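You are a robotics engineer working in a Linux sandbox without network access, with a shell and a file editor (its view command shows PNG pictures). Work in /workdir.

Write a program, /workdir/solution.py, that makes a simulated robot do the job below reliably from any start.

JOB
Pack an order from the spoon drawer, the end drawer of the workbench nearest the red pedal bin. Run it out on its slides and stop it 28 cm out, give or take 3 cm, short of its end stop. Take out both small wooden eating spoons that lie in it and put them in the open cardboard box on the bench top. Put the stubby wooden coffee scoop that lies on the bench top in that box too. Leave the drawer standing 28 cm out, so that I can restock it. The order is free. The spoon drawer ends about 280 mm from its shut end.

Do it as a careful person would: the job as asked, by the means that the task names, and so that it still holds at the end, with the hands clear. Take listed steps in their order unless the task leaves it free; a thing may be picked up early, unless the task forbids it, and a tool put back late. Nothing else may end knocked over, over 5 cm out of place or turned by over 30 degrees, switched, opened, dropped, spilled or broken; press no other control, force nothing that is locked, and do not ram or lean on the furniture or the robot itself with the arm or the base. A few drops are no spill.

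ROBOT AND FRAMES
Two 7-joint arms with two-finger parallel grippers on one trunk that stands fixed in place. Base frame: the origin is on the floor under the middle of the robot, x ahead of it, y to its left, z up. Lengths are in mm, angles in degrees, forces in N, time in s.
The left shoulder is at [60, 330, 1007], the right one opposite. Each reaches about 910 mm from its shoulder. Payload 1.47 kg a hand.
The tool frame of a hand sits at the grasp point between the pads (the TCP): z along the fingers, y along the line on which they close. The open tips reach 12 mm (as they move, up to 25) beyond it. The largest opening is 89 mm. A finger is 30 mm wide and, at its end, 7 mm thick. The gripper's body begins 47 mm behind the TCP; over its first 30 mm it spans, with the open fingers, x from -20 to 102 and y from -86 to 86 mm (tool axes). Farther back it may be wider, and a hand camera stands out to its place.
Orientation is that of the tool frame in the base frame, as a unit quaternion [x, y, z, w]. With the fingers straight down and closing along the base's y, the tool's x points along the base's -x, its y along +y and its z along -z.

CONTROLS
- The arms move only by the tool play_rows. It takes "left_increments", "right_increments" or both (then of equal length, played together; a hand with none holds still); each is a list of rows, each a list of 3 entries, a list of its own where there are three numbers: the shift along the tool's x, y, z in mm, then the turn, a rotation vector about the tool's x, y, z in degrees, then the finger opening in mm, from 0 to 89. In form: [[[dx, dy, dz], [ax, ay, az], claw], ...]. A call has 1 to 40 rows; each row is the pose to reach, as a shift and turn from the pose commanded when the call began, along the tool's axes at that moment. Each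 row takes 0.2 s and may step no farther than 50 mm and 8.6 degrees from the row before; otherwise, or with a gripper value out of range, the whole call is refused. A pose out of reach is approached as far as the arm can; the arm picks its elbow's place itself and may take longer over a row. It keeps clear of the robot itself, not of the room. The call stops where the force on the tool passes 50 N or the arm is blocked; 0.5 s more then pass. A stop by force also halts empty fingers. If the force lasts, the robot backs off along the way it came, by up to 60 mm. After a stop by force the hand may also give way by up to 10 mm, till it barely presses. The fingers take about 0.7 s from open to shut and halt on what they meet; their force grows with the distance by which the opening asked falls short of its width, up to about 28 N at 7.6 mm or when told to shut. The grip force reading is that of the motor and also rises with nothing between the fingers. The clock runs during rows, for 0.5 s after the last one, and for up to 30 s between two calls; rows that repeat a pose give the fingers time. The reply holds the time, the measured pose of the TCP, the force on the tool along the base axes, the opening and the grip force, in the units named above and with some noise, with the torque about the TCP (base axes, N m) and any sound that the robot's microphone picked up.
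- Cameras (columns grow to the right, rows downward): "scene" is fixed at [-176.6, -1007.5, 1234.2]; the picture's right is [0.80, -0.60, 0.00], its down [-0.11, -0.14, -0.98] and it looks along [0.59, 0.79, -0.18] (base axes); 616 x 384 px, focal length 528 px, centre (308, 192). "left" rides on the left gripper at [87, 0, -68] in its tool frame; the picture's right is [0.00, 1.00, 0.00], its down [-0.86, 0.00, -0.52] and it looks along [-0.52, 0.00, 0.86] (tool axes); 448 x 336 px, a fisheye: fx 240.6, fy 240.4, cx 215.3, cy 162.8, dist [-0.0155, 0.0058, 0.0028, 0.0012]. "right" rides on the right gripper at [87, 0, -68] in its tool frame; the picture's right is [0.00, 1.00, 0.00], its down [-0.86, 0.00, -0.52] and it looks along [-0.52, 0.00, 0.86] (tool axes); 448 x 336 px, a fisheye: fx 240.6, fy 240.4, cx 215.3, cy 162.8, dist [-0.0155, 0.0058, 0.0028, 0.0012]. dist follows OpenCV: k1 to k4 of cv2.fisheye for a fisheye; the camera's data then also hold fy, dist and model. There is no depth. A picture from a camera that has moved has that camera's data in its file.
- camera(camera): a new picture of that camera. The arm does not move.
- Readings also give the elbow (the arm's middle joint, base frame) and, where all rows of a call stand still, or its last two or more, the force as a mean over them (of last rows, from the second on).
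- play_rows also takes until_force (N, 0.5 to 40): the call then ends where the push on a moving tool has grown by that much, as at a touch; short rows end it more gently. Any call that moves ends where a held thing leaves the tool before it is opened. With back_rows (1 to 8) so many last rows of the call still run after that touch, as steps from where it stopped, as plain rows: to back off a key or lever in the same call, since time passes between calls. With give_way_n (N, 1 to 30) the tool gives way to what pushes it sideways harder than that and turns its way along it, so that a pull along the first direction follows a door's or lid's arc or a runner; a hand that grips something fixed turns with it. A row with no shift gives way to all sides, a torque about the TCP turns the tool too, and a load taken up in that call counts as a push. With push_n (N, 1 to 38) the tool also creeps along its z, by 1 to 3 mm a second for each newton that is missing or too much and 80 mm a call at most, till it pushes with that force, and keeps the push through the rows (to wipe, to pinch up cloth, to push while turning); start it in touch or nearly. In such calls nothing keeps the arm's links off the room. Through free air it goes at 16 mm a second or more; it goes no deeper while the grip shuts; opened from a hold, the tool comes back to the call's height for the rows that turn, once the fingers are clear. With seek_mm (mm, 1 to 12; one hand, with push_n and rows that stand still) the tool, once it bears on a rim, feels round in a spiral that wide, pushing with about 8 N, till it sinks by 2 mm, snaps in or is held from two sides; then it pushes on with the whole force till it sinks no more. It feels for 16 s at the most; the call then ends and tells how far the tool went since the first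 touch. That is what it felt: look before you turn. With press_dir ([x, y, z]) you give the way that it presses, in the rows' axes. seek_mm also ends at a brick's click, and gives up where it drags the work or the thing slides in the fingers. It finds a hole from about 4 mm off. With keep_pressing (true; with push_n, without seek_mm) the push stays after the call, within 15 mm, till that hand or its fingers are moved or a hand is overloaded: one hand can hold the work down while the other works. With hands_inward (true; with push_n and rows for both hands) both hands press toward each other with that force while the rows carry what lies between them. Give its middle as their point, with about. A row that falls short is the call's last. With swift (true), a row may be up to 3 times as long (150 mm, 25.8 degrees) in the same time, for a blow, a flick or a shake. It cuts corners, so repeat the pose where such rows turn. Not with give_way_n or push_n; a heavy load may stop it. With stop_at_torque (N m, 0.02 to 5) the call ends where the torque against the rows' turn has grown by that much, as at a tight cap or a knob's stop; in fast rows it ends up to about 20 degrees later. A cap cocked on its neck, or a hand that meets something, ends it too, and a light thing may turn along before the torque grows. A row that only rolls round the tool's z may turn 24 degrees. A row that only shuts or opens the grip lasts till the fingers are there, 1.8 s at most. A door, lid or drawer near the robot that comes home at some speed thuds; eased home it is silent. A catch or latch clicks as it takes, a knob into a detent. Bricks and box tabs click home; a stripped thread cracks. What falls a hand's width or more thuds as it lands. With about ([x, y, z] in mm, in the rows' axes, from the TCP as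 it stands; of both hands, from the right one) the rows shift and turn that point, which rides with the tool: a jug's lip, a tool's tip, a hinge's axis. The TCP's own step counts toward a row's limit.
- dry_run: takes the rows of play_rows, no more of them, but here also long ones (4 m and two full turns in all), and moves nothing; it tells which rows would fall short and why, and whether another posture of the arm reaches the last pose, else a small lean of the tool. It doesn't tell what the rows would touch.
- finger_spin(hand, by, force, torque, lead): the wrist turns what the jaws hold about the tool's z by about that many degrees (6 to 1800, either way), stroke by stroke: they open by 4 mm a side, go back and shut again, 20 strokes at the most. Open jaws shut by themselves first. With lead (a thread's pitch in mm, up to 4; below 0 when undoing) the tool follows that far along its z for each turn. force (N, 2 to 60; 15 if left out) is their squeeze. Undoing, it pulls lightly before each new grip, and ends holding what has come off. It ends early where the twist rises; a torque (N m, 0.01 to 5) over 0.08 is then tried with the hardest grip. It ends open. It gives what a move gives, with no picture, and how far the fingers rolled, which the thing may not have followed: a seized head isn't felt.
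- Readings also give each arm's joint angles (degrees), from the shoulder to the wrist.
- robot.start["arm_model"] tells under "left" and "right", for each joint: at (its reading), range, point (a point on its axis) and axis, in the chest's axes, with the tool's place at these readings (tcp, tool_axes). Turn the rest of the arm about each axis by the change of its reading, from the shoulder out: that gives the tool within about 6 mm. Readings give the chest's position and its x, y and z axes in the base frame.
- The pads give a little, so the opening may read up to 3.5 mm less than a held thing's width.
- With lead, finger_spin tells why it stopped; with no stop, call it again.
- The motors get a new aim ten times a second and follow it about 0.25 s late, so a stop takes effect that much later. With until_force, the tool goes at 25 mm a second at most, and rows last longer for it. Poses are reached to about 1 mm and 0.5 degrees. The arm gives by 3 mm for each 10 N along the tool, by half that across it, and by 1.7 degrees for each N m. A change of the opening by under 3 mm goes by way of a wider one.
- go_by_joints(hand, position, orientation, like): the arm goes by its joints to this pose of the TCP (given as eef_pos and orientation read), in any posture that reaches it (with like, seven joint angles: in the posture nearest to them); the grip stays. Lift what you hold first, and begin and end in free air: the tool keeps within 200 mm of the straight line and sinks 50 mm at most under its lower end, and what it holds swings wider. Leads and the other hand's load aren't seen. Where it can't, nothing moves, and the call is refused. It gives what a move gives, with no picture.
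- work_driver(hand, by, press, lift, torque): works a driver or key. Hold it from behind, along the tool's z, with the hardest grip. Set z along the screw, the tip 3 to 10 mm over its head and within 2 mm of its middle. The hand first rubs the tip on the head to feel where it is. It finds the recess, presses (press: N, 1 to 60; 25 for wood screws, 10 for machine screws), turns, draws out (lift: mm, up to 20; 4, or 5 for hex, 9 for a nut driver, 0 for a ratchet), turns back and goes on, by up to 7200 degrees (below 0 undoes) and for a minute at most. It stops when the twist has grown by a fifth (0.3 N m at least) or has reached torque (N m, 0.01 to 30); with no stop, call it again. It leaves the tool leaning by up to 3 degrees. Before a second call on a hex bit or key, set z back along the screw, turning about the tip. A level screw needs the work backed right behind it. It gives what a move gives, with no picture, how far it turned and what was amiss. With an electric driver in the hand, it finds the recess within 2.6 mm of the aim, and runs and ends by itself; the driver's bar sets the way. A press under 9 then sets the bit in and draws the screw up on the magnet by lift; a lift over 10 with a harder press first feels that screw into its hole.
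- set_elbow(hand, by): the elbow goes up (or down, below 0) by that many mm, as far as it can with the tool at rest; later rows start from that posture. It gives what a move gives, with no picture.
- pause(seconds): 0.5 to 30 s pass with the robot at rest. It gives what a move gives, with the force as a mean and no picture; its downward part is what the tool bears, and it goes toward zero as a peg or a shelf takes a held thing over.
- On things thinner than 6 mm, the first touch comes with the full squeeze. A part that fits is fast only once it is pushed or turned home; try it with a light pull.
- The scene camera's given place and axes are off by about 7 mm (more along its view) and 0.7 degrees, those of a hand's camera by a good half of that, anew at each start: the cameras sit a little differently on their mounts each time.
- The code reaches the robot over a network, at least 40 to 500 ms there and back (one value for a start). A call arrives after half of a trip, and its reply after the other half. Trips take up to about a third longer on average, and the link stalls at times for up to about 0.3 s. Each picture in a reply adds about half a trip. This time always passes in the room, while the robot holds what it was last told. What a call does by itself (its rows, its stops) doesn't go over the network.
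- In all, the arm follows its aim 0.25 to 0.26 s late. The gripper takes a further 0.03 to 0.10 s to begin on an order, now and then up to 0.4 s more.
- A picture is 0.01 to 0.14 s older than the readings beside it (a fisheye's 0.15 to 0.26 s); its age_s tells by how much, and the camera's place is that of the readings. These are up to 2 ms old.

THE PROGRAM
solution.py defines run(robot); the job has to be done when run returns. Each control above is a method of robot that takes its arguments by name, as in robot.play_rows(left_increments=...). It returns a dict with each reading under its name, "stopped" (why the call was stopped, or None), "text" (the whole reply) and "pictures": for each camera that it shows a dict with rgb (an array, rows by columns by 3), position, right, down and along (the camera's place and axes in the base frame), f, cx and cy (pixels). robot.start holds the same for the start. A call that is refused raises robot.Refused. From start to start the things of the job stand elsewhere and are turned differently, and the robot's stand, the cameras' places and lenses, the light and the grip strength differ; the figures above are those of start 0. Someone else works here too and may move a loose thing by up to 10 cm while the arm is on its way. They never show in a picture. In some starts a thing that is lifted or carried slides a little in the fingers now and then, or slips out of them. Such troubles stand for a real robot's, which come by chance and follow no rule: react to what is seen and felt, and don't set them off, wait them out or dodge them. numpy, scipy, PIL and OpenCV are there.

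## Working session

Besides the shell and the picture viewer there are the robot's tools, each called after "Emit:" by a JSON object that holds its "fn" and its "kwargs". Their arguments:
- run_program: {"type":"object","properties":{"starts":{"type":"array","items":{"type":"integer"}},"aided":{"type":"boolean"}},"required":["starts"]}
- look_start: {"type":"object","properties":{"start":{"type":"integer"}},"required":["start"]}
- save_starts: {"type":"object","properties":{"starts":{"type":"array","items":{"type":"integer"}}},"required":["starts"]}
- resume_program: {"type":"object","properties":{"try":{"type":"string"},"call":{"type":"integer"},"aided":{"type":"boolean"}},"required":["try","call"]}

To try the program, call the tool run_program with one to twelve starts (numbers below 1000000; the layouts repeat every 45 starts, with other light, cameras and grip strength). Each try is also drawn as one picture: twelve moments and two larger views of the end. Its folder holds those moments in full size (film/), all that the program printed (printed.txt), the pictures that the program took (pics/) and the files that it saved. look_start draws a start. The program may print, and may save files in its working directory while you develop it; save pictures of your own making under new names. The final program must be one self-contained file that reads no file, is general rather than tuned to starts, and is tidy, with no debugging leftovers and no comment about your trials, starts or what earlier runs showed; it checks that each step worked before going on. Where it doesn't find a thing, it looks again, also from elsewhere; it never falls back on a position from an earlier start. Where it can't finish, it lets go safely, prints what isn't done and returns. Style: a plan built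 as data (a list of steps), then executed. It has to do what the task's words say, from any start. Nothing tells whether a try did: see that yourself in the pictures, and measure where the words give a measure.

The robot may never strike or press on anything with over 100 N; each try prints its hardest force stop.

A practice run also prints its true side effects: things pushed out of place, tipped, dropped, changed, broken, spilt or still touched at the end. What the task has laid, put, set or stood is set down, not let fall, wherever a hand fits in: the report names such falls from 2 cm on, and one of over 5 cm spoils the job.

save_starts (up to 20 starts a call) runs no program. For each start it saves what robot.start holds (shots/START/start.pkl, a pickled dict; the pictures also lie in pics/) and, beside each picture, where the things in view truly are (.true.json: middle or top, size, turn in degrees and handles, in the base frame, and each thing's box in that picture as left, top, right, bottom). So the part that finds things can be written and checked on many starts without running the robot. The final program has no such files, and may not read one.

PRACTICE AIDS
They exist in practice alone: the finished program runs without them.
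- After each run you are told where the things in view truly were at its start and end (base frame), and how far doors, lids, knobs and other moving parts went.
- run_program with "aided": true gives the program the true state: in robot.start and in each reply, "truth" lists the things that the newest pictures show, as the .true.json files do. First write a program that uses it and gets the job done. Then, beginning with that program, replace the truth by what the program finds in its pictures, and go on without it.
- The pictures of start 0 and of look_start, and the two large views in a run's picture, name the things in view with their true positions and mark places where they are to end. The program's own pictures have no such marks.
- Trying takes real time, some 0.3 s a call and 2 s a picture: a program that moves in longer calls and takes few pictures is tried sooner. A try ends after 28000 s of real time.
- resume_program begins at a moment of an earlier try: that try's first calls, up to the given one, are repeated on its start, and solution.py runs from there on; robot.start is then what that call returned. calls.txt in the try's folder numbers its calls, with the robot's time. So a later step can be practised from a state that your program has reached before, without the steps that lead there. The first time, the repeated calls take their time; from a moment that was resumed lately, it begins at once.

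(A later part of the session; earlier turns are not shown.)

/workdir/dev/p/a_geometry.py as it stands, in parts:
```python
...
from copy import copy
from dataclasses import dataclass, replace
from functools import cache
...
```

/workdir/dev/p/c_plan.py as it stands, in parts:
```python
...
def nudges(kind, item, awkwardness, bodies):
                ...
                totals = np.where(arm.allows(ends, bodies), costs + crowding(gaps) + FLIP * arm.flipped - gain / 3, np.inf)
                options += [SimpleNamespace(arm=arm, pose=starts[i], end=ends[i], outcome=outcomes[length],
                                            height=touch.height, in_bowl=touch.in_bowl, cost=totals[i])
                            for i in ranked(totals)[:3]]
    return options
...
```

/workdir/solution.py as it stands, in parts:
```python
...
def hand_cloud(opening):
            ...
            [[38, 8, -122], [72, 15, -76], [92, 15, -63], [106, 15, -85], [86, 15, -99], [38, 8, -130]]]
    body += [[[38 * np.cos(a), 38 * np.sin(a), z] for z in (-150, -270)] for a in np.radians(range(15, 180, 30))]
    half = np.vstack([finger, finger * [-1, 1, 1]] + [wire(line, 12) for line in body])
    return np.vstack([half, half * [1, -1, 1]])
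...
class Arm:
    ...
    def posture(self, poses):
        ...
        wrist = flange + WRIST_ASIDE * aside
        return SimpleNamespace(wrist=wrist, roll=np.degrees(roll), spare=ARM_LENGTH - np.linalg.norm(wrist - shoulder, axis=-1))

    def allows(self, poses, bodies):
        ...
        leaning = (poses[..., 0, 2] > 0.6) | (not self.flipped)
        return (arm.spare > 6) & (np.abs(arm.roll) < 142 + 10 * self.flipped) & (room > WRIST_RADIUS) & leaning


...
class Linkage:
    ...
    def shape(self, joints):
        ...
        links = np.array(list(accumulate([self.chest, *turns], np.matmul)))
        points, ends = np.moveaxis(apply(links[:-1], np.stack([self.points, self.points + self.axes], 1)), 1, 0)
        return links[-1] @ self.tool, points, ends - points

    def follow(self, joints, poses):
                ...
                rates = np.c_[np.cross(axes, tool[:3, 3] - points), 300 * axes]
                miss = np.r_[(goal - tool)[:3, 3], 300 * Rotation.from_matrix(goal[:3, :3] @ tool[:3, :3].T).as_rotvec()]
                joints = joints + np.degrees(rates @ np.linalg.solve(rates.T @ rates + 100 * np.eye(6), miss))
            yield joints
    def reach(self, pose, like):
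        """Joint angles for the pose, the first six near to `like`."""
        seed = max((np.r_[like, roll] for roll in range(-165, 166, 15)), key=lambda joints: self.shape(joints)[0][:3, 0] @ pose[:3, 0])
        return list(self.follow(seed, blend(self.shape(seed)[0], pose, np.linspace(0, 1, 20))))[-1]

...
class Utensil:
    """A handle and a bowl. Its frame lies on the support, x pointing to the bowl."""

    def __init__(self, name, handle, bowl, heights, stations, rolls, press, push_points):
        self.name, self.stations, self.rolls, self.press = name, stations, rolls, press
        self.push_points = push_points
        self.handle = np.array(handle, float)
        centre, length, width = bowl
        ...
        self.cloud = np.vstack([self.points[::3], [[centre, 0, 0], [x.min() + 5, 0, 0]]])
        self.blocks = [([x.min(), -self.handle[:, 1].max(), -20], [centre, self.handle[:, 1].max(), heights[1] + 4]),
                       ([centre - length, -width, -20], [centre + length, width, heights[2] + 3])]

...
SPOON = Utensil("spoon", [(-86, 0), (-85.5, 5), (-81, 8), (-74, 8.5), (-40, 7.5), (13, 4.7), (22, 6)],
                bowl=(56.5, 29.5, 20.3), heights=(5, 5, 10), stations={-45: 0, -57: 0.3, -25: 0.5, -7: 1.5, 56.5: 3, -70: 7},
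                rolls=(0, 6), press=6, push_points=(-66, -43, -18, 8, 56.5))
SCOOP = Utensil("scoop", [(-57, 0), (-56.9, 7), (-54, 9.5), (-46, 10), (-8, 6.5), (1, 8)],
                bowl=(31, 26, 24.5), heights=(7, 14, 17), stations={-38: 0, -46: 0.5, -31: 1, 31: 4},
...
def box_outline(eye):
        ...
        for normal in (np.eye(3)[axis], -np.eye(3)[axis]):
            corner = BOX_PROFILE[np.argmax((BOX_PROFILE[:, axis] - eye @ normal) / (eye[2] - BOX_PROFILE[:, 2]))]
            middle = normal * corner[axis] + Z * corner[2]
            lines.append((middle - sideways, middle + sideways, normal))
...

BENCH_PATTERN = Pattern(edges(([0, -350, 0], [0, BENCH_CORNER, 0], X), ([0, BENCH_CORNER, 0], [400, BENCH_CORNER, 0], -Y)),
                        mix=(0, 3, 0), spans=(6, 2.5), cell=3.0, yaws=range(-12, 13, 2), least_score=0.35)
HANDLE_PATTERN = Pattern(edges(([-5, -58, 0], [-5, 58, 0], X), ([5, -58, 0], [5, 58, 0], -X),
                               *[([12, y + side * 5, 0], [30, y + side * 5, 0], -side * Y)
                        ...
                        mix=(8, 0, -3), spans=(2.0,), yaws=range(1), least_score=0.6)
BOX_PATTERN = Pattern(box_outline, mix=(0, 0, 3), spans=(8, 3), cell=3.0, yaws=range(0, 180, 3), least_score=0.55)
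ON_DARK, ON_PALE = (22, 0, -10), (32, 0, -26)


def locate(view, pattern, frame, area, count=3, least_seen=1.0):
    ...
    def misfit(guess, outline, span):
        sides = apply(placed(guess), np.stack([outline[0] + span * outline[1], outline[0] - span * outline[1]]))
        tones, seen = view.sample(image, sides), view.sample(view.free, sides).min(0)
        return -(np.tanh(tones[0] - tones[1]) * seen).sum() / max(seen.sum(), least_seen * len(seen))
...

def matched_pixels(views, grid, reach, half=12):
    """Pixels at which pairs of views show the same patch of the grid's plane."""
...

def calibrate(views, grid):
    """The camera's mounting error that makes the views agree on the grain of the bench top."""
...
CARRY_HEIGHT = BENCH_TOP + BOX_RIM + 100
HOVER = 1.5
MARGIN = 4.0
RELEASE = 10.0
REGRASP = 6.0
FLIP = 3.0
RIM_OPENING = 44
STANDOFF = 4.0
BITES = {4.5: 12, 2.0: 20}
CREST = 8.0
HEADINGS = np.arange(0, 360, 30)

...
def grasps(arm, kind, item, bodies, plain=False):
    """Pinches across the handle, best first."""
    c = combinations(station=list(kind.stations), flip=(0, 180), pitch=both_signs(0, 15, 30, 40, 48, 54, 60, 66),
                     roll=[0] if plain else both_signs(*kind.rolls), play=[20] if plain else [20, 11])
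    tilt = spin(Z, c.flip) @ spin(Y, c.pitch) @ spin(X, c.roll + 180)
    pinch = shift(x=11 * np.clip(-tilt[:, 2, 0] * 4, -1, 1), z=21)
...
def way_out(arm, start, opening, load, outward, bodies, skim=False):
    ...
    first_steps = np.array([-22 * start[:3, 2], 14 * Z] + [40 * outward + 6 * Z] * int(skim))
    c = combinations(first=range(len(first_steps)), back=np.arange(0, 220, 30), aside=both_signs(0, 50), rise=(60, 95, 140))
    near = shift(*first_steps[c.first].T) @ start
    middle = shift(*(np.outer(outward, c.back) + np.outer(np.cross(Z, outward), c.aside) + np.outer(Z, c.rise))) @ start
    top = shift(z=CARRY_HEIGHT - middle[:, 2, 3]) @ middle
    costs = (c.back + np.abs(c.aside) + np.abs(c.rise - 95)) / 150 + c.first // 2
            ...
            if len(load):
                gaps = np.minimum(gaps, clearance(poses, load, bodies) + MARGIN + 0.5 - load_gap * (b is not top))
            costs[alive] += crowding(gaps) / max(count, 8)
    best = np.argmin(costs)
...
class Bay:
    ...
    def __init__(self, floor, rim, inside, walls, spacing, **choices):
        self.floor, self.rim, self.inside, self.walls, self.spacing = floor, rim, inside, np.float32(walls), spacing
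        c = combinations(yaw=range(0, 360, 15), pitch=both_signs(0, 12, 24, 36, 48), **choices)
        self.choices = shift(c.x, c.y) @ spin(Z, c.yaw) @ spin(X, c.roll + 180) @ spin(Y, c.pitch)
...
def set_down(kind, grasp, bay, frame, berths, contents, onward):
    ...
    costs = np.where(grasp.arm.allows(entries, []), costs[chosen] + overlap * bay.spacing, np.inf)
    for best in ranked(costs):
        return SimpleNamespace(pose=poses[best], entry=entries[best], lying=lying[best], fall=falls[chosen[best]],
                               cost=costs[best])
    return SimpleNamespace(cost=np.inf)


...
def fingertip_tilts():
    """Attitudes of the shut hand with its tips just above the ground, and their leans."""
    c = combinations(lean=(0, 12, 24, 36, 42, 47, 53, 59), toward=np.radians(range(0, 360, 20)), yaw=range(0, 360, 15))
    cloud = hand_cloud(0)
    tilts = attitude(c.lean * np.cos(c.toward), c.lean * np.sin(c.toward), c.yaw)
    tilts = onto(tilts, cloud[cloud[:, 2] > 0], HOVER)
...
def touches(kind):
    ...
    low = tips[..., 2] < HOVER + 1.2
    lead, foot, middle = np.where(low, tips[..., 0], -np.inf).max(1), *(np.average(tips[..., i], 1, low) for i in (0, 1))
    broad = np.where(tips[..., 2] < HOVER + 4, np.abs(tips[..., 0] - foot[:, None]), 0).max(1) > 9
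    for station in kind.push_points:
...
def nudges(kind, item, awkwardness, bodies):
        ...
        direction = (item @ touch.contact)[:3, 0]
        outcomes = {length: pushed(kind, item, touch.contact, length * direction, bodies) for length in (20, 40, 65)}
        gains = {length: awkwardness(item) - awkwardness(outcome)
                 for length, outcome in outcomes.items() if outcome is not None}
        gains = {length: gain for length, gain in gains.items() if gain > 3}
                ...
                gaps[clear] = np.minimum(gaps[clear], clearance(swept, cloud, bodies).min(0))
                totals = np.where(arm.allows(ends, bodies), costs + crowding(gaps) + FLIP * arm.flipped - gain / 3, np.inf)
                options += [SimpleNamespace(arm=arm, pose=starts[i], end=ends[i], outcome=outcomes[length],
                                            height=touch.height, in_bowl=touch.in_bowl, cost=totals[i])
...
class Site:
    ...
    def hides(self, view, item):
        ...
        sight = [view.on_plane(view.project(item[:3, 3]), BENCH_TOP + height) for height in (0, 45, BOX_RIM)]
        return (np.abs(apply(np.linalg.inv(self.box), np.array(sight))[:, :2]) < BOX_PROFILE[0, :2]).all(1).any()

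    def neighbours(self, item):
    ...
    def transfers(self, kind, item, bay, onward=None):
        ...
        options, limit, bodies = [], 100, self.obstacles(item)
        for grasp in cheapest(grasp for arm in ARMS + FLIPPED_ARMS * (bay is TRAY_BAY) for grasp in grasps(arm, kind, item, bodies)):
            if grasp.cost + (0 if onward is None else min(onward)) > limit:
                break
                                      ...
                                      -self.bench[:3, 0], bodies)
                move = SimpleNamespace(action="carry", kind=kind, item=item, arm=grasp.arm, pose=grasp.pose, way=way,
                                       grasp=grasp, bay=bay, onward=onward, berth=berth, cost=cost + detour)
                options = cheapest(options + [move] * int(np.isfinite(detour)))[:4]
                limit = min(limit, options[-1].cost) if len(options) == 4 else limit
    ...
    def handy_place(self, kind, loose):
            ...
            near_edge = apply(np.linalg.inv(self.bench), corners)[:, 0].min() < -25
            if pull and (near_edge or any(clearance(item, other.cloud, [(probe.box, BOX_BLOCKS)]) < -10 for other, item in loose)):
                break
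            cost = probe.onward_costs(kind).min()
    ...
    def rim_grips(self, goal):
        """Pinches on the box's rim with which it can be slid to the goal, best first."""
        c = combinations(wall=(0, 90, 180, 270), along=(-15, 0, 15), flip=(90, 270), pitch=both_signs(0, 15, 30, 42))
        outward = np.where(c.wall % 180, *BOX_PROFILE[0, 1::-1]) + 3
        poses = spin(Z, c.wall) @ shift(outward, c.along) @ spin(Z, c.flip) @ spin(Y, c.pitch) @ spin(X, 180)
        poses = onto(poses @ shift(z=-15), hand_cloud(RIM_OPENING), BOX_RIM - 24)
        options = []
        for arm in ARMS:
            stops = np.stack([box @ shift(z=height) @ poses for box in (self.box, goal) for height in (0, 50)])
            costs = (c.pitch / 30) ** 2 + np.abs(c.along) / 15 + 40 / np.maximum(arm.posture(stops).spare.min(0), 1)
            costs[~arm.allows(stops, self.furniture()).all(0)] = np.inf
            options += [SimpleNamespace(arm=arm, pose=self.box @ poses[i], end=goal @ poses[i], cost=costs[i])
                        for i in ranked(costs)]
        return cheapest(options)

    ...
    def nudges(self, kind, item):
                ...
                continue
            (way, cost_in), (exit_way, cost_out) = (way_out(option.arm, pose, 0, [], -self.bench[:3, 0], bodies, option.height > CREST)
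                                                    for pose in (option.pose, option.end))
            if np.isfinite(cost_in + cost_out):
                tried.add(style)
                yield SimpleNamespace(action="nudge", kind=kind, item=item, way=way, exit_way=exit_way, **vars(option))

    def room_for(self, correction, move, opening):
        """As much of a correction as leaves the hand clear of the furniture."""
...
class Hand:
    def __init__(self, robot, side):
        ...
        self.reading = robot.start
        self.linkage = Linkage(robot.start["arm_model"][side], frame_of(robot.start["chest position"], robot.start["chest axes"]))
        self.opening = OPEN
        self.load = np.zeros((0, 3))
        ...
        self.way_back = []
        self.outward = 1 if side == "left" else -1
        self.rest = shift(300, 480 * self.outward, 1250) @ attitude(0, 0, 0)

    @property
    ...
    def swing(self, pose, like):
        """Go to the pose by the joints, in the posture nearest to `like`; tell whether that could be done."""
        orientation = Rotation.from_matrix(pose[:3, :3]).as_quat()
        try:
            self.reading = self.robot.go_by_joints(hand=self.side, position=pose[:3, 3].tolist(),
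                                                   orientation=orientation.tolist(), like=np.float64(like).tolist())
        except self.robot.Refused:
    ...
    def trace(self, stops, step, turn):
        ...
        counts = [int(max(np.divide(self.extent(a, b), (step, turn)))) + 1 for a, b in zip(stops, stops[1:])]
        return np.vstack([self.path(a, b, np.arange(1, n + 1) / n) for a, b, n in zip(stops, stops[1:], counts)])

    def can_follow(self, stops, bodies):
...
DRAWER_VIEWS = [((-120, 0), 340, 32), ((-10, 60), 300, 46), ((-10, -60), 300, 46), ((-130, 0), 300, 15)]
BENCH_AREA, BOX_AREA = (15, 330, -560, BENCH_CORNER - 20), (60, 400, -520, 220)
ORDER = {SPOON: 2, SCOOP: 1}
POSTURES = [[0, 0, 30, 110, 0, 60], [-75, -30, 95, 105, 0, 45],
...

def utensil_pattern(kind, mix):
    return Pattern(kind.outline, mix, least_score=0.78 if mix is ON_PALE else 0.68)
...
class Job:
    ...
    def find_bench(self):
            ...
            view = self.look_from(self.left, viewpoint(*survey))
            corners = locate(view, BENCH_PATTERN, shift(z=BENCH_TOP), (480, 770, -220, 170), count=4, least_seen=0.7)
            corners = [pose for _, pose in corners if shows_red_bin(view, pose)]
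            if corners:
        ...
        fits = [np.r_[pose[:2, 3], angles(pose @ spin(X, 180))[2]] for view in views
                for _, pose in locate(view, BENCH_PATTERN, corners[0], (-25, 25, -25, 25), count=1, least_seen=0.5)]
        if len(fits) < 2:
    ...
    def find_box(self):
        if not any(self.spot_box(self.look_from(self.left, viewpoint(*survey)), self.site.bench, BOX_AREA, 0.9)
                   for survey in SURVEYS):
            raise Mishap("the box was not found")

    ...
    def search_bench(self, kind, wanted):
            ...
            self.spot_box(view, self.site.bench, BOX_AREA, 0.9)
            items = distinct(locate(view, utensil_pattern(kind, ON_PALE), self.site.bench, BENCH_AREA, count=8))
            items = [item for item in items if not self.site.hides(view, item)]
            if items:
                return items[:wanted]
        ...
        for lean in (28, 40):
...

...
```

```bash
cd /workdir; cp -r dev/p dev/p_pretidy; python3 - <<'E'
exec(open('/workdir/dev/ed.py').read())
sub(A,[
("""    body += [[[38 * np.cos(a), 38 * np.sin(a), z] for z in (-150, -270)] for a in np.radians(range(15, 180, 30))]
""","""    body += [[[38 * np.cos(angle), 38 * np.sin(angle), z] for z in (-150, -270)]
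             for angle in np.radians(range(15, 180, 30))]
"""),
("""        return SimpleNamespace(wrist=wrist, roll=np.degrees(roll), spare=ARM_LENGTH - np.linalg.norm(wrist - shoulder, axis=-1))
""","""        spare = ARM_LENGTH - np.linalg.norm(wrist - shoulder, axis=-1)
        return SimpleNamespace(wrist=wrist, roll=np.degrees(roll), spare=spare)
"""),
("""        return (arm.spare > 6) & (np.abs(arm.roll) < 142 + 10 * self.flipped) & (room > WRIST_RADIUS) & leaning
""","""        unwound = np.abs(arm.roll) < 142 + 10 * self.flipped
        return (arm.spare > 6) & unwound & (room > WRIST_RADIUS) & leaning
"""),
("""        points, ends = np.moveaxis(apply(links[:-1], np.stack([self.points, self.points + self.axes], 1)), 1, 0)
""","""        pins = np.stack([self.points, self.points + self.axes], 1)
        points, ends = np.moveaxis(apply(links[:-1], pins), 1, 0)
"""),
("""                miss = np.r_[(goal - tool)[:3, 3], 300 * Rotation.from_matrix(goal[:3, :3] @ tool[:3, :3].T).as_rotvec()]
""","""                turn = Rotation.from_matrix(goal[:3, :3] @ tool[:3, :3].T).as_rotvec()
                miss = np.r_[(goal - tool)[:3, 3], 300 * turn]
"""),
("""        seed = max((np.r_[like, roll] for roll in range(-165, 166, 15)), key=lambda joints: self.shape(joints)[0][:3, 0] @ pose[:3, 0])
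""","""        seeds = [np.r_[like, roll] for roll in range(-165, 166, 15)]
        seed = max(seeds, key=lambda joints: self.shape(joints)[0][:3, 0] @ pose[:3, 0])
"""),
("""        self.blocks = [([x.min(), -self.handle[:, 1].max(), -20], [centre, self.handle[:, 1].max(), heights[1] + 4]),
""","""        girth = self.handle[:, 1].max()
        self.blocks = [([x.min(), -girth, -20], [centre, girth, heights[1] + 4]),
"""),
("""                bowl=(56.5, 29.5, 20.3), heights=(5, 5, 10), stations={-45: 0, -57: 0.3, -25: 0.5, -7: 1.5, 56.5: 3, -70: 7},
""","""                bowl=(56.5, 29.5, 20.3), heights=(5, 5, 10),
                stations={-45: 0, -57: 0.3, -25: 0.5, -7: 1.5, 56.5: 3, -70: 7},
"""),
('''    """A handle and a bowl. Its frame lies on the support, x pointing to the bowl."""
''','''    """A handle and a bowl. Its frame lies on the support, x pointing to the bowl.

    It is pinched at one of the `stations` (x: cost), the hand rolled by one of the `rolls`,
    set down with the force `press`, and pushed aside at one of the `push_points`.
    """
'''),
])
sub(B,[
("""            corner = BOX_PROFILE[np.argmax((BOX_PROFILE[:, axis] - eye @ normal) / (eye[2] - BOX_PROFILE[:, 2]))]
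""","""            slants = (BOX_PROFILE[:, axis] - eye @ normal) / (eye[2] - BOX_PROFILE[:, 2])
            corner = BOX_PROFILE[slants.argmax()]
"""),
("""BENCH_PATTERN = Pattern(edges(([0, -350, 0], [0, BENCH_CORNER, 0], X), ([0, BENCH_CORNER, 0], [400, BENCH_CORNER, 0], -Y)),
""","""BENCH_PATTERN = Pattern(edges(([0, -350, 0], [0, BENCH_CORNER, 0], X),
                              ([0, BENCH_CORNER, 0], [400, BENCH_CORNER, 0], -Y)),
"""),
("""BOX_PATTERN = Pattern(box_outline, mix=(0, 0, 3), spans=(8, 3), cell=3.0, yaws=range(0, 180, 3), least_score=0.55)
""","""BOX_PATTERN = Pattern(box_outline, mix=(0, 0, 3), spans=(8, 3), cell=3.0, yaws=range(0, 180, 3),
                      least_score=0.55)
"""),
("""        sides = apply(placed(guess), np.stack([outline[0] + span * outline[1], outline[0] - span * outline[1]]))
""","""        sides = apply(placed(guess), outline[0] + np.multiply.outer([span, -span], outline[1]))
"""),
])
between(B,"def matched_pixels(","def calibrate(",'''def patch_shift(first, second, row, column, half, reach):
    """By how many cells a patch of the first image lies shifted in the second; None if unsure."""
    def window(image, size):
        return image[row - size:row + size + 1, column - size:column + size + 1]

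    score = cv2.matchTemplate(window(second, half + reach), window(first, half), cv2.TM_CCOEFF_NORMED)
    i, j = np.unravel_index(score.argmax(), score.shape)
    if score[i, j] <= 0.7 or min(i, j) == 0 or max(i, j) == 2 * reach:
        return None
    before, at, after = np.c_[score[i - 1:i + 2, j], score[i, j - 1:j + 2]]
    return [i - reach, j - reach] + (before - after) / np.minimum(2 * (before - 2 * at + after), -1e-6)


def matched_pixels(views, grid, reach, half=12):
    """Pixels at which pairs of views show the same patch of the grid's plane."""
    grains, usable, margin = [], [], half + reach
    for view in views:
        flat = view.sample(view.tone(Z), grid)
        grains.append(np.tanh(12 * (cv2.GaussianBlur(flat, (0, 0), 1) - cv2.GaussianBlur(flat, (0, 0), 5))))
        usable.append(cv2.erode(view.sample(view.free, grid), np.ones((2 * half + 1,) * 2)))
    cells = np.mgrid[margin:grid.shape[0] - margin:12, margin:grid.shape[1] - margin:12].reshape(2, -1).T
    steps = np.array([grid[1, 0], grid[0, 1]]) - grid[0, 0]
    for a in range(len(views)):
        for b in range(a):
            shifts = [(grid[r, c], patch_shift(grains[a], grains[b], r, c, half, reach))
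                      for r, c in cells if usable[a][r, c] and usable[b][r, c]]
            pairs = np.array([(point, point + moved @ steps) for point, moved in shifts if moved is not None])
            if len(pairs):
                yield views[a], views[b], views[a].project(pairs[:, 0]), views[b].project(pairs[:, 1])


''')
sub(C,[
("""    c = combinations(station=list(kind.stations), flip=(0, 180), pitch=both_signs(0, 15, 30, 40, 48, 54, 60, 66),
""","""    c = combinations(station=list(kind.stations), flip=(0, 180),
                     pitch=both_signs(0, 15, 30, 40, 48, 54, 60, 66),
"""),
("""back=np.arange(0, 220, 30), aside=both_signs(0, 50), rise=(60, 95, 140))
""","""back=np.arange(0, 220, 30), aside=both_signs(0, 50),
                     rise=(60, 95, 140))
"""),
("""    middle = shift(*(np.outer(outward, c.back) + np.outer(np.cross(Z, outward), c.aside) + np.outer(Z, c.rise))) @ start
""","""    middle = shift(*np.c_[outward, np.cross(Z, outward), Z] @ [c.back, c.aside, c.rise]) @ start
"""),
("""                gaps = np.minimum(gaps, clearance(poses, load, bodies) + MARGIN + 0.5 - load_gap * (b is not top))
""","""                allowance = MARGIN + 0.5 - load_gap * (b is not top)
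                gaps = np.minimum(gaps, clearance(poses, load, bodies) + allowance)
"""),
("""        self.floor, self.rim, self.inside, self.walls, self.spacing = floor, rim, inside, np.float32(walls), spacing
""","""        self.floor, self.rim, self.inside, self.spacing = floor, rim, inside, spacing
        self.walls = np.float32(walls)
"""),
("""    for best in ranked(costs):
        return SimpleNamespace(pose=poses[best], entry=entries[best], lying=lying[best], fall=falls[chosen[best]],
                               cost=costs[best])
    return SimpleNamespace(cost=np.inf)
""","""    if not np.isfinite(costs).any():
        return SimpleNamespace(cost=np.inf)
    best = costs.argmin()
    return SimpleNamespace(pose=poses[best], entry=entries[best], lying=lying[best],
                           fall=falls[chosen[best]], cost=costs[best])
"""),
("""toward=np.radians(range(0, 360, 20)), yaw=range(0, 360, 15))
""","""toward=np.radians(range(0, 360, 20)),
                     yaw=range(0, 360, 15))
"""),
("""    lead, foot, middle = np.where(low, tips[..., 0], -np.inf).max(1), *(np.average(tips[..., i], 1, low) for i in (0, 1))
""","""    lead = np.where(low, tips[..., 0], -np.inf).max(1)
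    foot, middle = (np.average(tips[..., axis], 1, low) for axis in (0, 1))
"""),
("""        outcomes = {length: pushed(kind, item, touch.contact, length * direction, bodies) for length in (20, 40, 65)}
""","""        outcomes = {length: pushed(kind, item, touch.contact, length * direction, bodies)
                    for length in (20, 40, 65)}
"""),
("""                totals = np.where(arm.allows(ends, bodies), costs + crowding(gaps) + FLIP * arm.flipped - gain / 3, np.inf)
""","""                totals = costs + crowding(gaps) + FLIP * arm.flipped - gain / 3
                totals[~arm.allows(ends, bodies)] = np.inf
"""),
("""        return (np.abs(apply(np.linalg.inv(self.box), np.array(sight))[:, :2]) < BOX_PROFILE[0, :2]).all(1).any()
""","""        sight = apply(np.linalg.inv(self.box), np.array(sight))
        return (np.abs(sight[:, :2]) < BOX_PROFILE[0, :2]).all(1).any()
"""),
("""        for grasp in cheapest(grasp for arm in ARMS + FLIPPED_ARMS * (bay is TRAY_BAY) for grasp in grasps(arm, kind, item, bodies)):
""","""        arms = ARMS + FLIPPED_ARMS if bay is TRAY_BAY else ARMS
        for grasp in cheapest(grasp for arm in arms for grasp in grasps(arm, kind, item, bodies)):
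"""),
("""                move = SimpleNamespace(action="carry", kind=kind, item=item, arm=grasp.arm, pose=grasp.pose, way=way,
                                       grasp=grasp, bay=bay, onward=onward, berth=berth, cost=cost + detour)
""","""                move = SimpleNamespace(action="carry", kind=kind, item=item, arm=grasp.arm, pose=grasp.pose,
                                       way=way, grasp=grasp, bay=bay, berth=berth, cost=cost + detour)
"""),
("""            if pull and (near_edge or any(clearance(item, other.cloud, [(probe.box, BOX_BLOCKS)]) < -10 for other, item in loose)):
""","""            gaps = [clearance(item, other.cloud, [(probe.box, BOX_BLOCKS)]) for other, item in loose]
            if pull and (near_edge or min(gaps, default=0) < -10):
"""),
("""along=(-15, 0, 15), flip=(90, 270), pitch=both_signs(0, 15, 30, 42))
""","""along=(-15, 0, 15), flip=(90, 270),
                         pitch=both_signs(0, 15, 30, 42))
"""),
("""        options = []
        for arm in ARMS:
            stops = np.stack([box @ shift(z=height) @ poses for box in (self.box, goal) for height in (0, 50)])
            costs = (c.pitch / 30) ** 2 + np.abs(c.along) / 15 + 40 / np.maximum(arm.posture(stops).spare.min(0), 1)
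""","""        stops = np.stack([box @ shift(z=height) @ poses for box in (self.box, goal) for height in (0, 50)])
        options = []
        for arm in ARMS:
            spare = np.maximum(arm.posture(stops).spare.min(0), 1)
            costs = (c.pitch / 30) ** 2 + np.abs(c.along) / 15 + 40 / spare
"""),
("""            (way, cost_in), (exit_way, cost_out) = (way_out(option.arm, pose, 0, [], -self.bench[:3, 0], bodies, option.height > CREST)
                                                    for pose in (option.pose, option.end))
""","""            (way, cost_in), (exit_way, cost_out) = (
                way_out(option.arm, pose, 0, [], -self.bench[:3, 0], bodies, skim=option.height > CREST)
                for pose in (option.pose, option.end))
"""),
("""item=item, way=way, exit_way=exit_way, **vars(option))
""","""item=item, way=way, exit_way=exit_way,
                                      **vars(option))
"""),
("""HOVER = 1.5
MARGIN = 4.0
RELEASE = 10.0
REGRASP = 6.0
FLIP = 3.0
RIM_OPENING = 44
STANDOFF = 4.0
BITES = {4.5: 12, 2.0: 20}
CREST = 8.0
""","""HOVER = 1.5                 # fingertips above the ground
MARGIN = 4.0                # least planned gap between the hand and anything else
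RELEASE = 10.0              # how much the fingers open to let go
RIM_OPENING = 44            # opening that fits over the box's wall and flap
STANDOFF = 4.0              # fingertips behind a thing before a push
CREST = 8.0                 # fingertips higher than this stand on top of a handle
BITES = {4.5: 12, 2.0: 20}  # how far behind a handle's crest they may stand: cost
REGRASP = 6.0               # cost of laying a thing down to take it anew
FLIP = 3.0                  # cost of working with the wrist flipped
"""),
])
sub(D,[
("""        self.linkage = Linkage(robot.start["arm_model"][side], frame_of(robot.start["chest position"], robot.start["chest axes"]))
""","""        chest = frame_of(robot.start["chest position"], robot.start["chest axes"])
        self.linkage = Linkage(robot.start["arm_model"][side], chest)
"""),
("""        orientation = Rotation.from_matrix(pose[:3, :3]).as_quat()
""","""        orientation = Rotation.from_matrix(pose[:3, :3]).as_quat().tolist()
"""),
("orientation=orientation.tolist(), like","orientation=orientation, like"),
("""        return np.vstack([self.path(a, b, np.arange(1, n + 1) / n) for a, b, n in zip(stops, stops[1:], counts)])
""","""        return np.vstack([self.path(a, b, np.arange(1, count + 1) / count)
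                          for a, b, count in zip(stops, stops[1:], counts)])
"""),
("""        self.outward = 1 if side == "left" else -1
        self.rest = shift(300, 480 * self.outward, 1250) @ attitude(0, 0, 0)
""","""        self.rest = shift(300, 480 if side == "left" else -480, 1250) @ attitude(0, 0, 0)
"""),
])
sub(E,[
("""(480, 770, -220, 170), count=4, least_seen=0.7)
""","""CORNER_AREA, count=4, least_seen=0.7)
"""),
("""BENCH_AREA, BOX_AREA = (15, 330, -560, BENCH_CORNER - 20), (60, 400, -520, 220)
""","""CORNER_AREA = (480, 770, -220, 170)
BENCH_AREA = (15, 330, -560, BENCH_CORNER - 20)
BOX_AREA = (60, 400, -520, 220)
"""),
("corners[0], (-25, 25, -25, 25), count=1","corners[0], within(25), count=1"),
("handle, (-25, 25, -25, 25), least","handle, within(25), least"),
("move.item, (-20, 20, -20, 20), least","move.item, within(20), least"),
("self.site.box, (-130, 130, -130, 130), 0.85","self.site.box, within(130), 0.85"),
("before, (-130, 130, -130, 130), 0.75","before, within(130), 0.75"),
("""def utensil_pattern(kind, mix):""","""def within(reach):
    return -reach, reach, -reach, reach


def utensil_pattern(kind, mix):"""),
("""        if not any(self.spot_box(self.look_from(self.left, viewpoint(*survey)), self.site.bench, BOX_AREA, 0.9)
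                   for survey in SURVEYS):
""","""        views = (self.look_from(self.left, viewpoint(*survey)) for survey in SURVEYS)
        if not any(self.spot_box(view, self.site.bench, BOX_AREA, 0.9) for view in views):
"""),
("""            items = distinct(locate(view, utensil_pattern(kind, ON_PALE), self.site.bench, BENCH_AREA, count=8))
            items = [item for item in items if not self.site.hides(view, item)]
""","""            matches = locate(view, utensil_pattern(kind, ON_PALE), self.site.bench, BENCH_AREA, count=8)
            items = [item for item in distinct(matches) if not self.site.hides(view, item)]
"""),
("""        hand, found = self.worker, []
""","""        hand, pattern, found = self.worker, Pattern(kind.outline, ON_DARK, least_score=least_score), []
"""),
("""            view = self.look_from(hand, viewpoint(self.site.box[:3, 3] + [15, 0, BOX_RIM], 300, lean, aside, aside))
""","""            target = self.site.box[:3, 3] + [15, 0, BOX_RIM]
            view = self.look_from(hand, viewpoint(target, 300, lean, aside, aside))
"""),
("""            matches = locate(view, Pattern(kind.outline, ON_DARK, least_score=least_score), self.site.box @ shift(z=BOX_FLOOR),
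                             (-85, 85, -50, 50), count=5)
""","""            matches = locate(view, pattern, self.site.box @ shift(z=BOX_FLOOR), (-85, 85, -50, 50), count=5)
"""),
("""            return [at_handle(-35, 35), at_handle(-15, 205, 30, -45) if site.out > 150 else at_handle(-70, 110, 40)]
""","""            above = at_handle(-15, 205, 30, -45) if site.out > 150 else at_handle(-70, 110, 40)
            return [at_handle(-35, 35), above]
"""),
("""            if height < CREST or move.in_bowl or not tries_left or hand.play(behind @ hand.pose, 2, until_force=2.5):
""","""            settled = height < CREST or move.in_bowl or not tries_left
            if settled or hand.play(behind @ hand.pose, 2, until_force=2.5):
"""),
("""        lookouts = [glance(shift(z=CARRY_HEIGHT + 80 - porch[2, 3]) @ porch, before[:3, 3] + 45 * Z, side) for side in (1, -1)]
""","""        raised = shift(z=CARRY_HEIGHT + 80 - porch[2, 3]) @ porch
        lookouts = [glance(raised, before[:3, 3] + 45 * Z, side) for side in (1, -1)]
"""),
("""            return SimpleNamespace(entry=moved @ berth.entry, pose=moved @ berth.pose, lying=moved @ berth.lying, fall=berth.fall)
""","""            return SimpleNamespace(entry=moved @ berth.entry, pose=moved @ berth.pose,
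                                   lying=moved @ berth.lying, fall=berth.fall)
"""),
("""        if hand.run_through(np.vstack([hand.leg(hand.pose, berth.entry, 45), hand.leg(berth.entry, low, 35)])):
""","""        legs = hand.leg(hand.pose, berth.entry, 45), hand.leg(berth.entry, low, 35)
        if hand.run_through(np.vstack(legs)):
"""),
("""    print("Not done: " + "; ".join(step.name for step in left_to_do) if left_to_do else "The order is packed.")""",
"""    if left_to_do:
        print("Not done: " + "; ".join(step.name for step in left_to_do))
    else:
        print("The order is packed.")"""),
])
E
sh dev/mk.sh final; awk 'length>110 {print NR": "$0}' solution.py; cat > dev/lint.py <<'E'
import ast,re,collections
src=open('/workdir/solution.py').read(); tree=ast.parse(src)
words=collections.Counter(re.findall(r'[A-Za-z_]\w*',src))
names=set()
for n in ast.walk(tree):
    if isinstance(n,(ast.FunctionDef,ast.ClassDef)): names.add(n.name)
    if isinstance(n,ast.alias): names.add(n.asname or n.name)
    if isinstance(n,ast.Name) and isinstance(n.ctx,ast.Store): names.add(n.id)
    if isinstance(n,ast.Attribute) and isinstance(n.ctx,ast.Store): names.add(n.attr)
print('once:',[n for n in names if words[n]<2])
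loads={n.attr for n in ast.walk(tree) if isinstance(n,ast.Attribute) and isinstance(n.ctx,ast.Load)}
print('attrs never read:',{n.attr for n in ast.walk(tree) if isinstance(n,ast.Attribute) and isinstance(n.ctx,ast.Store)}-loads)
print('namespace fields never read:',{k.arg for n in ast.walk(tree) if isinstance(n,ast.Call) and getattr(n.func,'id','')=='SimpleNamespace' for k in n.keywords}-loads)
for f in ast.walk(tree):
    if isinstance(f,ast.FunctionDef):
        st={n.id for n in ast.walk(f) if isinstance(n,ast.Name) and isinstance(n.ctx,ast.Store)}|{a.arg for a in f.args.args}
        ld={n.id for n in ast.walk(f) if isinstance(n,ast.Name) and isinstance(n.ctx,ast.Load)}
        if st-ld-{'_','self'}: print(f.name,st-ld-{'_','self'})
E
python3 dev/lint.py; grep -n -i "debug\|truth\|start [0-9]\|trial" solution.py
```

```text
1685 lines
once: ['replace']
attrs never read: set()
namespace fields never read: {'outcome', None}
outline {'eye'}
```

```bash
cd /workdir; python3 - <<'E'
exec(open('/workdir/dev/ed.py').read())
sub(A,[("from dataclasses import dataclass, replace","from dataclasses import dataclass")])
sub(C,[("""end=ends[i], outcome=outcomes[length],
                                            height=touch.height, in_bowl=touch.in_bowl, cost=totals[i])
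""","""end=ends[i], height=touch.height,
                                            outcome=outcomes[length],  # DEBUG
                                            in_bowl=touch.in_bowl, cost=totals[i])
""")])
E
sh dev/mk.sh final; python3 dev/lint.py; sh dev/mk.sh; cat > /tmp/cal.py <<'E'
import sys,glob; sys.path.insert(0,'/workdir/dev')
from base import loadpic
d=sys.argv[1]
exec(open(d+'/a_geometry.py').read()+open(d+'/b_vision.py').read())
fs=['006','010','014','017']
V=[View(loadpic('/workdir/runs/047_start305/pics/%s_left.png'%f),shift(z=5000),89,np.zeros(6)) for f in fs]
print(calibrate(V,apply(shift(800,128,880),raster((-120,200,-230,170),0,1.5))))
E
python3 /tmp/cal.py dev/p; python3 /tmp/cal.py dev/p_pretidy; python3 dev/t_f.py "[34,35,20]"
```

```text
1685 lines
once: []
attrs never read: set()
namespace fields never read: {None}
outline {'eye'}
1709 lines
[-0.9762808  -2.02090523  5.8653987   0.22374158  0.23132974  0.11731915]
[-0.9762808  -2.02090523  5.8653987   0.22374158  0.23132974  0.11731915]
34  BOX100/9 PULL nudge-l^*53/0 nudge-l36/0 stage-r s56 r s-57 c3 f8 | nudge-l36/0 r s-57 c6 f8 | l s-46 c8 f9 | t29
35  PULL nudge-l^53/7 nudge-l47/9 r s-70 c12 f10 | nudge-l^53/0 stage-l s56 r s-57 c5 f8 | stage-l s-38 r s-38 c4 f8 | t27
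20  BOX55/18 stage-l s56 r s-57 c2 f8 | PULL nudge-l^*53/0 stage-l s-7 r s-57 c5 f8 | nudge-l36/0 l s-46 c6 f14 | t23
```

```bash
cd /workdir; sh dev/mk.sh final; md5sum solution.py; cp solution.py dev/final_048.py
```

```text
1685 lines
dc6602a985af05eb956d1928ada7b994  solution.py
```

Emit:
{"fn": "run_program", "kwargs": {"starts": [225,226,227,228,230,234,235,238,241,242,243,247]}}

```text
start 225: the program ran to its end; ended at 687 s after 301 calls; force stops 0; side effects: finished eating spoon was let fall 2 cm into its place; picture: runs/048_start225/film.png
truly, at the start (base frame, mm): spoon drawer middle [816.0, 48.0, 723.0], slid to 0.0 (shut 0.0, open 330.0); order box middle [811.0, 3.0, 925.0], turned -89.0 degrees; finished coffee scoop middle [819.0, 283.0, 890.0], turned 141.0 degrees
truly, at the end (base frame, mm): spoon drawer middle [536.0, 48.0, 723.0], slid to 279.4 (shut 0.0, open 330.0); order box middle [816.0, -3.0, 925.0], turned -89.0 degrees
truly, parts that move: spoon drawer slides from 0 (shut) to 330 (open) mm: 0 at the start, 0 to 279.4 on the way, 279.4 at the end; scoop drawer slides from 0 (shut) to 330 (open) mm: 0 at the start, 0 to 0 on the way, 0 at the end
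The drawer stands 279 mm out.
pack both spoons, attempt 1: the left hand did not arrive (stopped in row 14 (left hand): the held thing left the tool; the commanded pose is now the measured one)
pack both spoons, attempt 2: stopped in row 5 (left hand): the held thing left the tool; the commanded pose is now the measured one
pack both spoons, attempt 3: the left hand did not arrive (stopped in row 2 (left hand): the held thing left the tool; the commanded pose is now the measured one)
The drawer stands 279 mm out.
The order is packed.

start 226: the program ran to its end; ended at 478 s after 212 calls; force stops 0; side effects: none; picture: runs/048_start226/film.png
truly, at the start (base frame, mm): spoon drawer middle [816.0, 48.0, 723.0], slid to 0.0 (shut 0.0, open 330.0); order box middle [757.0, -147.0, 925.0], turned 177.0 degrees; finished coffee scoop middle [784.0, 174.0, 890.0], turned 30.0 degrees
truly, at the end (base frame, mm): spoon drawer middle [535.0, 48.0, 723.0], slid to 281.0 (shut 0.0, open 330.0); order box middle [756.0, -150.0, 925.0], turned 177.0 degrees
truly, parts that move: spoon drawer slides from 0 (shut) to 330 (open) mm: 0 at the start, 0 to 281.2 on the way, 281 at the end; scoop drawer slides from 0 (shut) to 330 (open) mm: 0 at the start, 0 to 0 on the way, 0 at the end
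The drawer stands 281 mm out.
The drawer stands 281 mm out.
The order is packed.

start 227: the program ran to its end; ended at 532 s after 226 calls; force stops 0; side effects: none; picture: runs/048_start227/film.png
truly, at the start (base frame, mm): spoon drawer middle [816.0, -52.0, 723.0], slid to 0.0 (shut 0.0, open 330.0); order box middle [731.0, -299.0, 925.0], turned -86.0 degrees; finished coffee scoop middle [784.0, 44.0, 890.0], turned -171.0 degrees
truly, at the end (base frame, mm): spoon drawer middle [538.0, -52.0, 723.0], slid to 277.2 (shut 0.0, open 330.0); order box middle [731.0, -299.0, 925.0], turned -86.0 degrees
truly, parts that move: spoon drawer slides from 0 (shut) to 330 (open) mm: 0 at the start, 0 to 278.6 on the way, 277.2 at the end; scoop drawer slides from 0 (shut) to 330 (open) mm: 0 at the start, 0 to 0 on the way, 0 at the end
The drawer stands 278 mm out.
The drawer stands 277 mm out.
The order is packed.

start 228: the program ran to its end; ended at 587 s after 246 calls; force stops 0; side effects: none; picture: runs/048_start228/film.png
truly, at the start (base frame, mm): spoon drawer middle [866.0, 48.0, 723.0], slid to 0.0 (shut 0.0, open 330.0); order box middle [766.0, -34.0, 925.0], turned -73.0 degrees; finished coffee scoop middle [872.0, 217.0, 890.0], turned 3.0 degrees
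truly, at the end (base frame, mm): spoon drawer middle [584.0, 48.0, 723.0], slid to 281.4 (shut 0.0, open 330.0); order box middle [764.0, -34.0, 925.0], turned -73.0 degrees
truly, parts that move: spoon drawer slides from 0 (shut) to 330 (open) mm: 0 at the start, 0 to 302.4 on the way, 281.4 at the end; scoop drawer slides from 0 (shut) to 330 (open) mm: 0 at the start, 0 to 0 on the way, 0 at the end
The drawer stands 279 mm out.
pack both spoons, attempt 1: the spoon did not come down (stopped in row 4 (right hand): the held thing left the tool; the commanded pose is now the measured one)
pack both spoons, attempt 2: the fingers missed the spoon
The drawer stands 280 mm out.
The order is packed.

start 230: the program ran to its end; ended at 400 s after 186 calls; force stops 0; side effects: none; picture: runs/048_start230/film.png
truly, at the start (base frame, mm): spoon drawer middle [766.0, -2.0, 723.0], slid to 0.0 (shut 0.0, open 330.0); order box middle [750.0, -161.0, 925.0], turned -100.0 degrees; finished coffee scoop middle [702.0, 171.0, 890.0], turned -25.0 degrees
truly, at the end (base frame, mm): spoon drawer middle [488.0, -2.0, 723.0], slid to 277.7 (shut 0.0, open 330.0); order box middle [750.0, -161.0, 925.0], turned -100.0 degrees
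truly, parts that move: spoon drawer slides from 0 (shut) to 330 (open) mm: 0 at the start, 0 to 280.2 on the way, 277.7 at the end; scoop drawer slides from 0 (shut) to 330 (open) mm: 0 at the start, 0 to 0 on the way, 0 at the end
The drawer stands 280 mm out.
The drawer stands 277 mm out.
The order is packed.

start 234: the program ran to its end; ended at 526 s after 249 calls; force stops 0; side effects: none; picture: runs/048_start234/film.png
truly, at the start (base frame, mm): spoon drawer middle [766.0, 48.0, 723.0], slid to 0.0 (shut 0.0, open 330.0); order box middle [695.0, -90.0, 925.0], turned -21.0 degrees; finished coffee scoop middle [738.0, 236.0, 890.0], turned 141.0 degrees
truly, at the end (base frame, mm): spoon drawer middle [484.0, 48.0, 723.0], slid to 281.3 (shut 0.0, open 330.0); finished eating spoon middle [694.0, -71.0, 892.0], turned -49.0 degrees; order box middle [695.0, -90.0, 925.0], turned -21.0 degrees; finished eating spoon middle [711.0, -85.0, 904.0], turned -48.0 degrees; finished coffee scoop middle [625.0, -66.0, 896.0], turned 116.0 degrees
truly, parts that move: spoon drawer slides from 0 (shut) to 330 (open) mm: 0 at the start, 0 to 281.3 on the way, 281.3 at the end; scoop drawer slides from 0 (shut) to 330 (open) mm: 0 at the start, 0 to 0 on the way, 0 at the end
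The drawer stands 281 mm out.
pack both spoons, attempt 1: the spoon did not come down (stopped in row 1 (left hand): the held thing left the tool; the commanded pose is now the measured one)
pack both spoons, attempt 2: stopped in row 6 (right hand): the held thing left the tool; the commanded pose is now the measured one
A spoon that slipped from the fingers has fallen into the box.
pack the coffee scoop, attempt 1: the left hand did not arrive (stopped in row 4 (left hand): the held thing left the tool; the commanded pose is now the measured one)
pack the coffee scoop, attempt 2: the left hand did not arrive (stopped in row 8 (left hand): the held thing left the tool; the commanded pose is now the measured one)
The drawer stands 280 mm out.
The order is packed.

start 235: the program ran to its end; ended at 637 s after 282 calls; force stops 0; side effects: none; picture: runs/048_start235/film.png
truly, at the start (base frame, mm): spoon drawer middle [766.0, 48.0, 723.0], slid to 0.0 (shut 0.0, open 330.0); order box middle [687.0, 19.0, 925.0], turned 88.0 degrees; finished coffee scoop middle [756.0, 262.0, 890.0], turned 93.0 degrees
truly, at the end (base frame, mm): spoon drawer middle [486.0, 48.0, 723.0], slid to 279.9 (shut 0.0, open 330.0); finished eating spoon middle [697.0, 4.0, 898.0], turned -121.0 degrees; order box middle [685.0, 19.0, 925.0], turned 87.0 degrees
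truly, parts that move: spoon drawer slides from 0 (shut) to 330 (open) mm: 0 at the start, 0 to 280 on the way, 279.9 at the end; scoop drawer slides from 0 (shut) to 330 (open) mm: 0 at the start, 0 to 0 on the way, 0 at the end
The drawer stands 279 mm out.
pack both spoons, attempt 1: stopped in row 7 (left hand): the held thing left the tool; the commanded pose is now the measured one
pack both spoons, attempt 2: the spoon did not come down (stopped in row 3 (left hand): the held thing left the tool; the commanded pose is now the measured one)
pack both spoons, attempt 3: the left hand did not arrive (stopped in row 11 (left hand): the held thing left the tool; the commanded pose is now the measured one)
pack both spoons, attempt 4: the left hand did not arrive (stopped in row 9 (left hand): the held thing left the tool; the commanded pose is now the measured one)
pack both spoons, attempt 5: a spoon is nowhere to be seen
The drawer stands 279 mm out.
Not done: pack both spoons

start 238: the program ran to its end; ended at 715 s after 266 calls; force stops 0; side effects: none; picture: runs/048_start238/film.png
truly, at the start (base frame, mm): spoon drawer middle [816.0, 48.0, 723.0], slid to 0.0 (shut 0.0, open 330.0); order box middle [691.0, 49.0, 925.0], turned -94.0 degrees; finished coffee scoop middle [866.0, 223.0, 890.0], turned -123.0 degrees
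truly, at the end (base frame, mm): spoon drawer middle [537.0, 48.0, 723.0], slid to 279.1 (shut 0.0, open 330.0); finished eating spoon middle [696.0, 65.0, 903.0], turned -114.0 degrees; order box middle [688.0, 49.0, 925.0], turned -93.0 degrees; finished eating spoon middle [693.0, 75.0, 892.0], turned 115.0 degrees; finished coffee scoop middle [681.0, -4.0, 906.0], turned 133.0 degrees
truly, parts that move: spoon drawer slides from 0 (shut) to 330 (open) mm: 0 at the start, 0 to 279.2 on the way, 279.1 at the end; scoop drawer slides from 0 (shut) to 330 (open) mm: 0 at the start, 0 to 0 on the way, 0 at the end
The drawer stands 278 mm out.
pack both spoons, attempt 1: the right hand did not arrive (stopped in row 7 (right hand): the held thing left the tool; the commanded pose is now the measured one)
pack the coffee scoop, attempt 1: stopped in row 1 (left hand): the held thing left the tool; the commanded pose is now the measured one
The drawer stands 278 mm out.
The order is packed.

start 241: the program ran to its end; ended at 557 s after 260 calls; force stops 0; side effects: none; picture: runs/048_start241/film.png
truly, at the start (base frame, mm): spoon drawer middle [766.0, -2.0, 723.0], slid to 0.0 (shut 0.0, open 330.0); order box middle [693.0, -37.0, 925.0], turned -32.0 degrees; finished coffee scoop middle [797.0, 253.0, 890.0], turned 153.0 degrees
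truly, at the end (base frame, mm): spoon drawer middle [486.0, -2.0, 723.0], slid to 279.9 (shut 0.0, open 330.0); order box middle [693.0, -37.0, 925.0], turned -32.0 degrees
truly, parts that move: spoon drawer slides from 0 (shut) to 330 (open) mm: 0 at the start, 0 to 280 on the way, 279.9 at the end; scoop drawer slides from 0 (shut) to 330 (open) mm: 0 at the start, 0 to 0 on the way, 0 at the end
The drawer stands 279 mm out.
pack both spoons, attempt 1: stopped in row 14 (left hand): the held thing left the tool; the commanded pose is now the measured one
A spoon that slipped from the fingers has fallen into the box.
pack the coffee scoop, attempt 1: the left hand did not arrive (stopped in row 4 (left hand): the held thing left the tool; the commanded pose is now the measured one)
pack the coffee scoop, attempt 2: stopped in row 7 (left hand): the held thing left the tool; the commanded pose is now the measured one
pack the coffee scoop, attempt 3: the left hand did not arrive (stopped in row 6 (left hand): the held thing left the tool; the commanded pose is now the measured one)
The drawer stands 278 mm out.
The order is packed.

start 242: the program ran to its end; ended at 357 s after 170 calls; force stops 0; side effects: none; picture: runs/048_start242/film.png
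truly, at the start (base frame, mm): spoon drawer middle [866.0, -52.0, 723.0], slid to 0.0 (shut 0.0, open 330.0); order box middle [811.0, -184.0, 925.0], turned -115.0 degrees; finished coffee scoop middle [722.0, 59.0, 890.0], turned -4.0 degrees
truly, at the end (base frame, mm): spoon drawer middle [586.0, -52.0, 723.0], slid to 279.9 (shut 0.0, open 330.0); order box middle [810.0, -184.0, 925.0], turned -115.0 degrees
truly, parts that move: spoon drawer slides from 0 (shut) to 330 (open) mm: 0 at the start, 0 to 280 on the way, 279.9 at the end; scoop drawer slides from 0 (shut) to 330 (open) mm: 0 at the start, 0 to 0 on the way, 0 at the end
The drawer stands 280 mm out.
pack both spoons, attempt 1: stopped in row 20 (right hand): the held thing left the tool; the commanded pose is now the measured one
The drawer stands 280 mm out.
The order is packed.

start 243: the program ran to its end; ended at 721 s after 299 calls; force stops 0; side effects: none; picture: runs/048_start243/film.png
truly, at the start (base frame, mm): spoon drawer middle [816.0, -2.0, 723.0], slid to 0.0 (shut 0.0, open 330.0); order box middle [742.0, -114.0, 925.0], turned 36.0 degrees; finished coffee scoop middle [737.0, 169.0, 890.0], turned 173.0 degrees
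truly, at the end (base frame, mm): spoon drawer middle [534.0, -2.0, 723.0], slid to 281.7 (shut 0.0, open 330.0); finished eating spoon middle [754.0, -81.0, 892.0], turned 12.0 degrees; order box middle [738.0, -99.0, 925.0], turned 42.0 degrees; finished eating spoon middle [755.0, -86.0, 903.0], turned -103.0 degrees
truly, parts that move: spoon drawer slides from 0 (shut) to 330 (open) mm: 0 at the start, 0 to 282.1 on the way, 281.7 at the end; scoop drawer slides from 0 (shut) to 330 (open) mm: 0 at the start, 0 to 0 on the way, 0 at the end
The drawer stands 281 mm out.
pack both spoons, attempt 1: the left hand did not arrive (stopped in row 6 (left hand): the held thing left the tool; the commanded pose is now the measured one)
pack both spoons, attempt 2: the spoon did not come down (stopped in row 6 (left hand): the force on the tool changed by as much as was asked; the commanded pose now lies on the row's line, as far along as the tool got)
pack both spoons, attempt 3: stopped in row 11 (right hand): the held thing left the tool; the commanded pose is now the measured one
pack both spoons, attempt 4: stopped in row 9 (right hand): the held thing left the tool; the commanded pose is now the measured one
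The drawer stands 281 mm out.
The order is packed.

start 247: the program ran to its end; ended at 686 s after 285 calls; force stops 0; side effects: none; picture: runs/048_start247/film.png
truly, at the start (base frame, mm): spoon drawer middle [766.0, 48.0, 723.0], slid to 0.0 (shut 0.0, open 330.0); order box middle [774.0, -95.0, 925.0], turned 91.0 degrees; finished coffee scoop middle [680.0, 176.0, 890.0], turned -159.0 degrees
truly, at the end (base frame, mm): spoon drawer middle [485.0, 48.0, 723.0], slid to 280.7 (shut 0.0, open 330.0); order box middle [767.0, -90.0, 925.0], turned 92.0 degrees
truly, parts that move: spoon drawer slides from 0 (shut) to 330 (open) mm: 0 at the start, 0 to 281.1 on the way, 280.7 at the end; scoop drawer slides from 0 (shut) to 330 (open) mm: 0 at the start, 0 to 0 on the way, 0 at the end
The drawer stands 279 mm out.
pack both spoons, attempt 1: a finger landed on the spoon
pack both spoons, attempt 2: a finger landed on the spoon
pack both spoons, attempt 3: the fingers missed the spoon
The drawer stands 278 mm out.
The order is packed.
```

```bash
cd /workdir; python3 dev/verify.py "runs/048_*"; cp pics/t.png pics/v048.png; python3 dev/show.py runs/048_start235 "-24:"
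```

```text
['196_left.png', '203_left.png', '219_left.png', '223_left.png', '227_left.png', '230_left.png', '239_left.png', '250_left.png', '259_left.png', '263_left.png', '266_left.png', '269_left.png', '272_left.png', '275_left.png', '278_left.png', '282_left.png', '285_left.png', '288_left.png', '292_left.png', '299_left.png', '309_left.png', '319_left.png', '322_left.png', '325_left.png']
```

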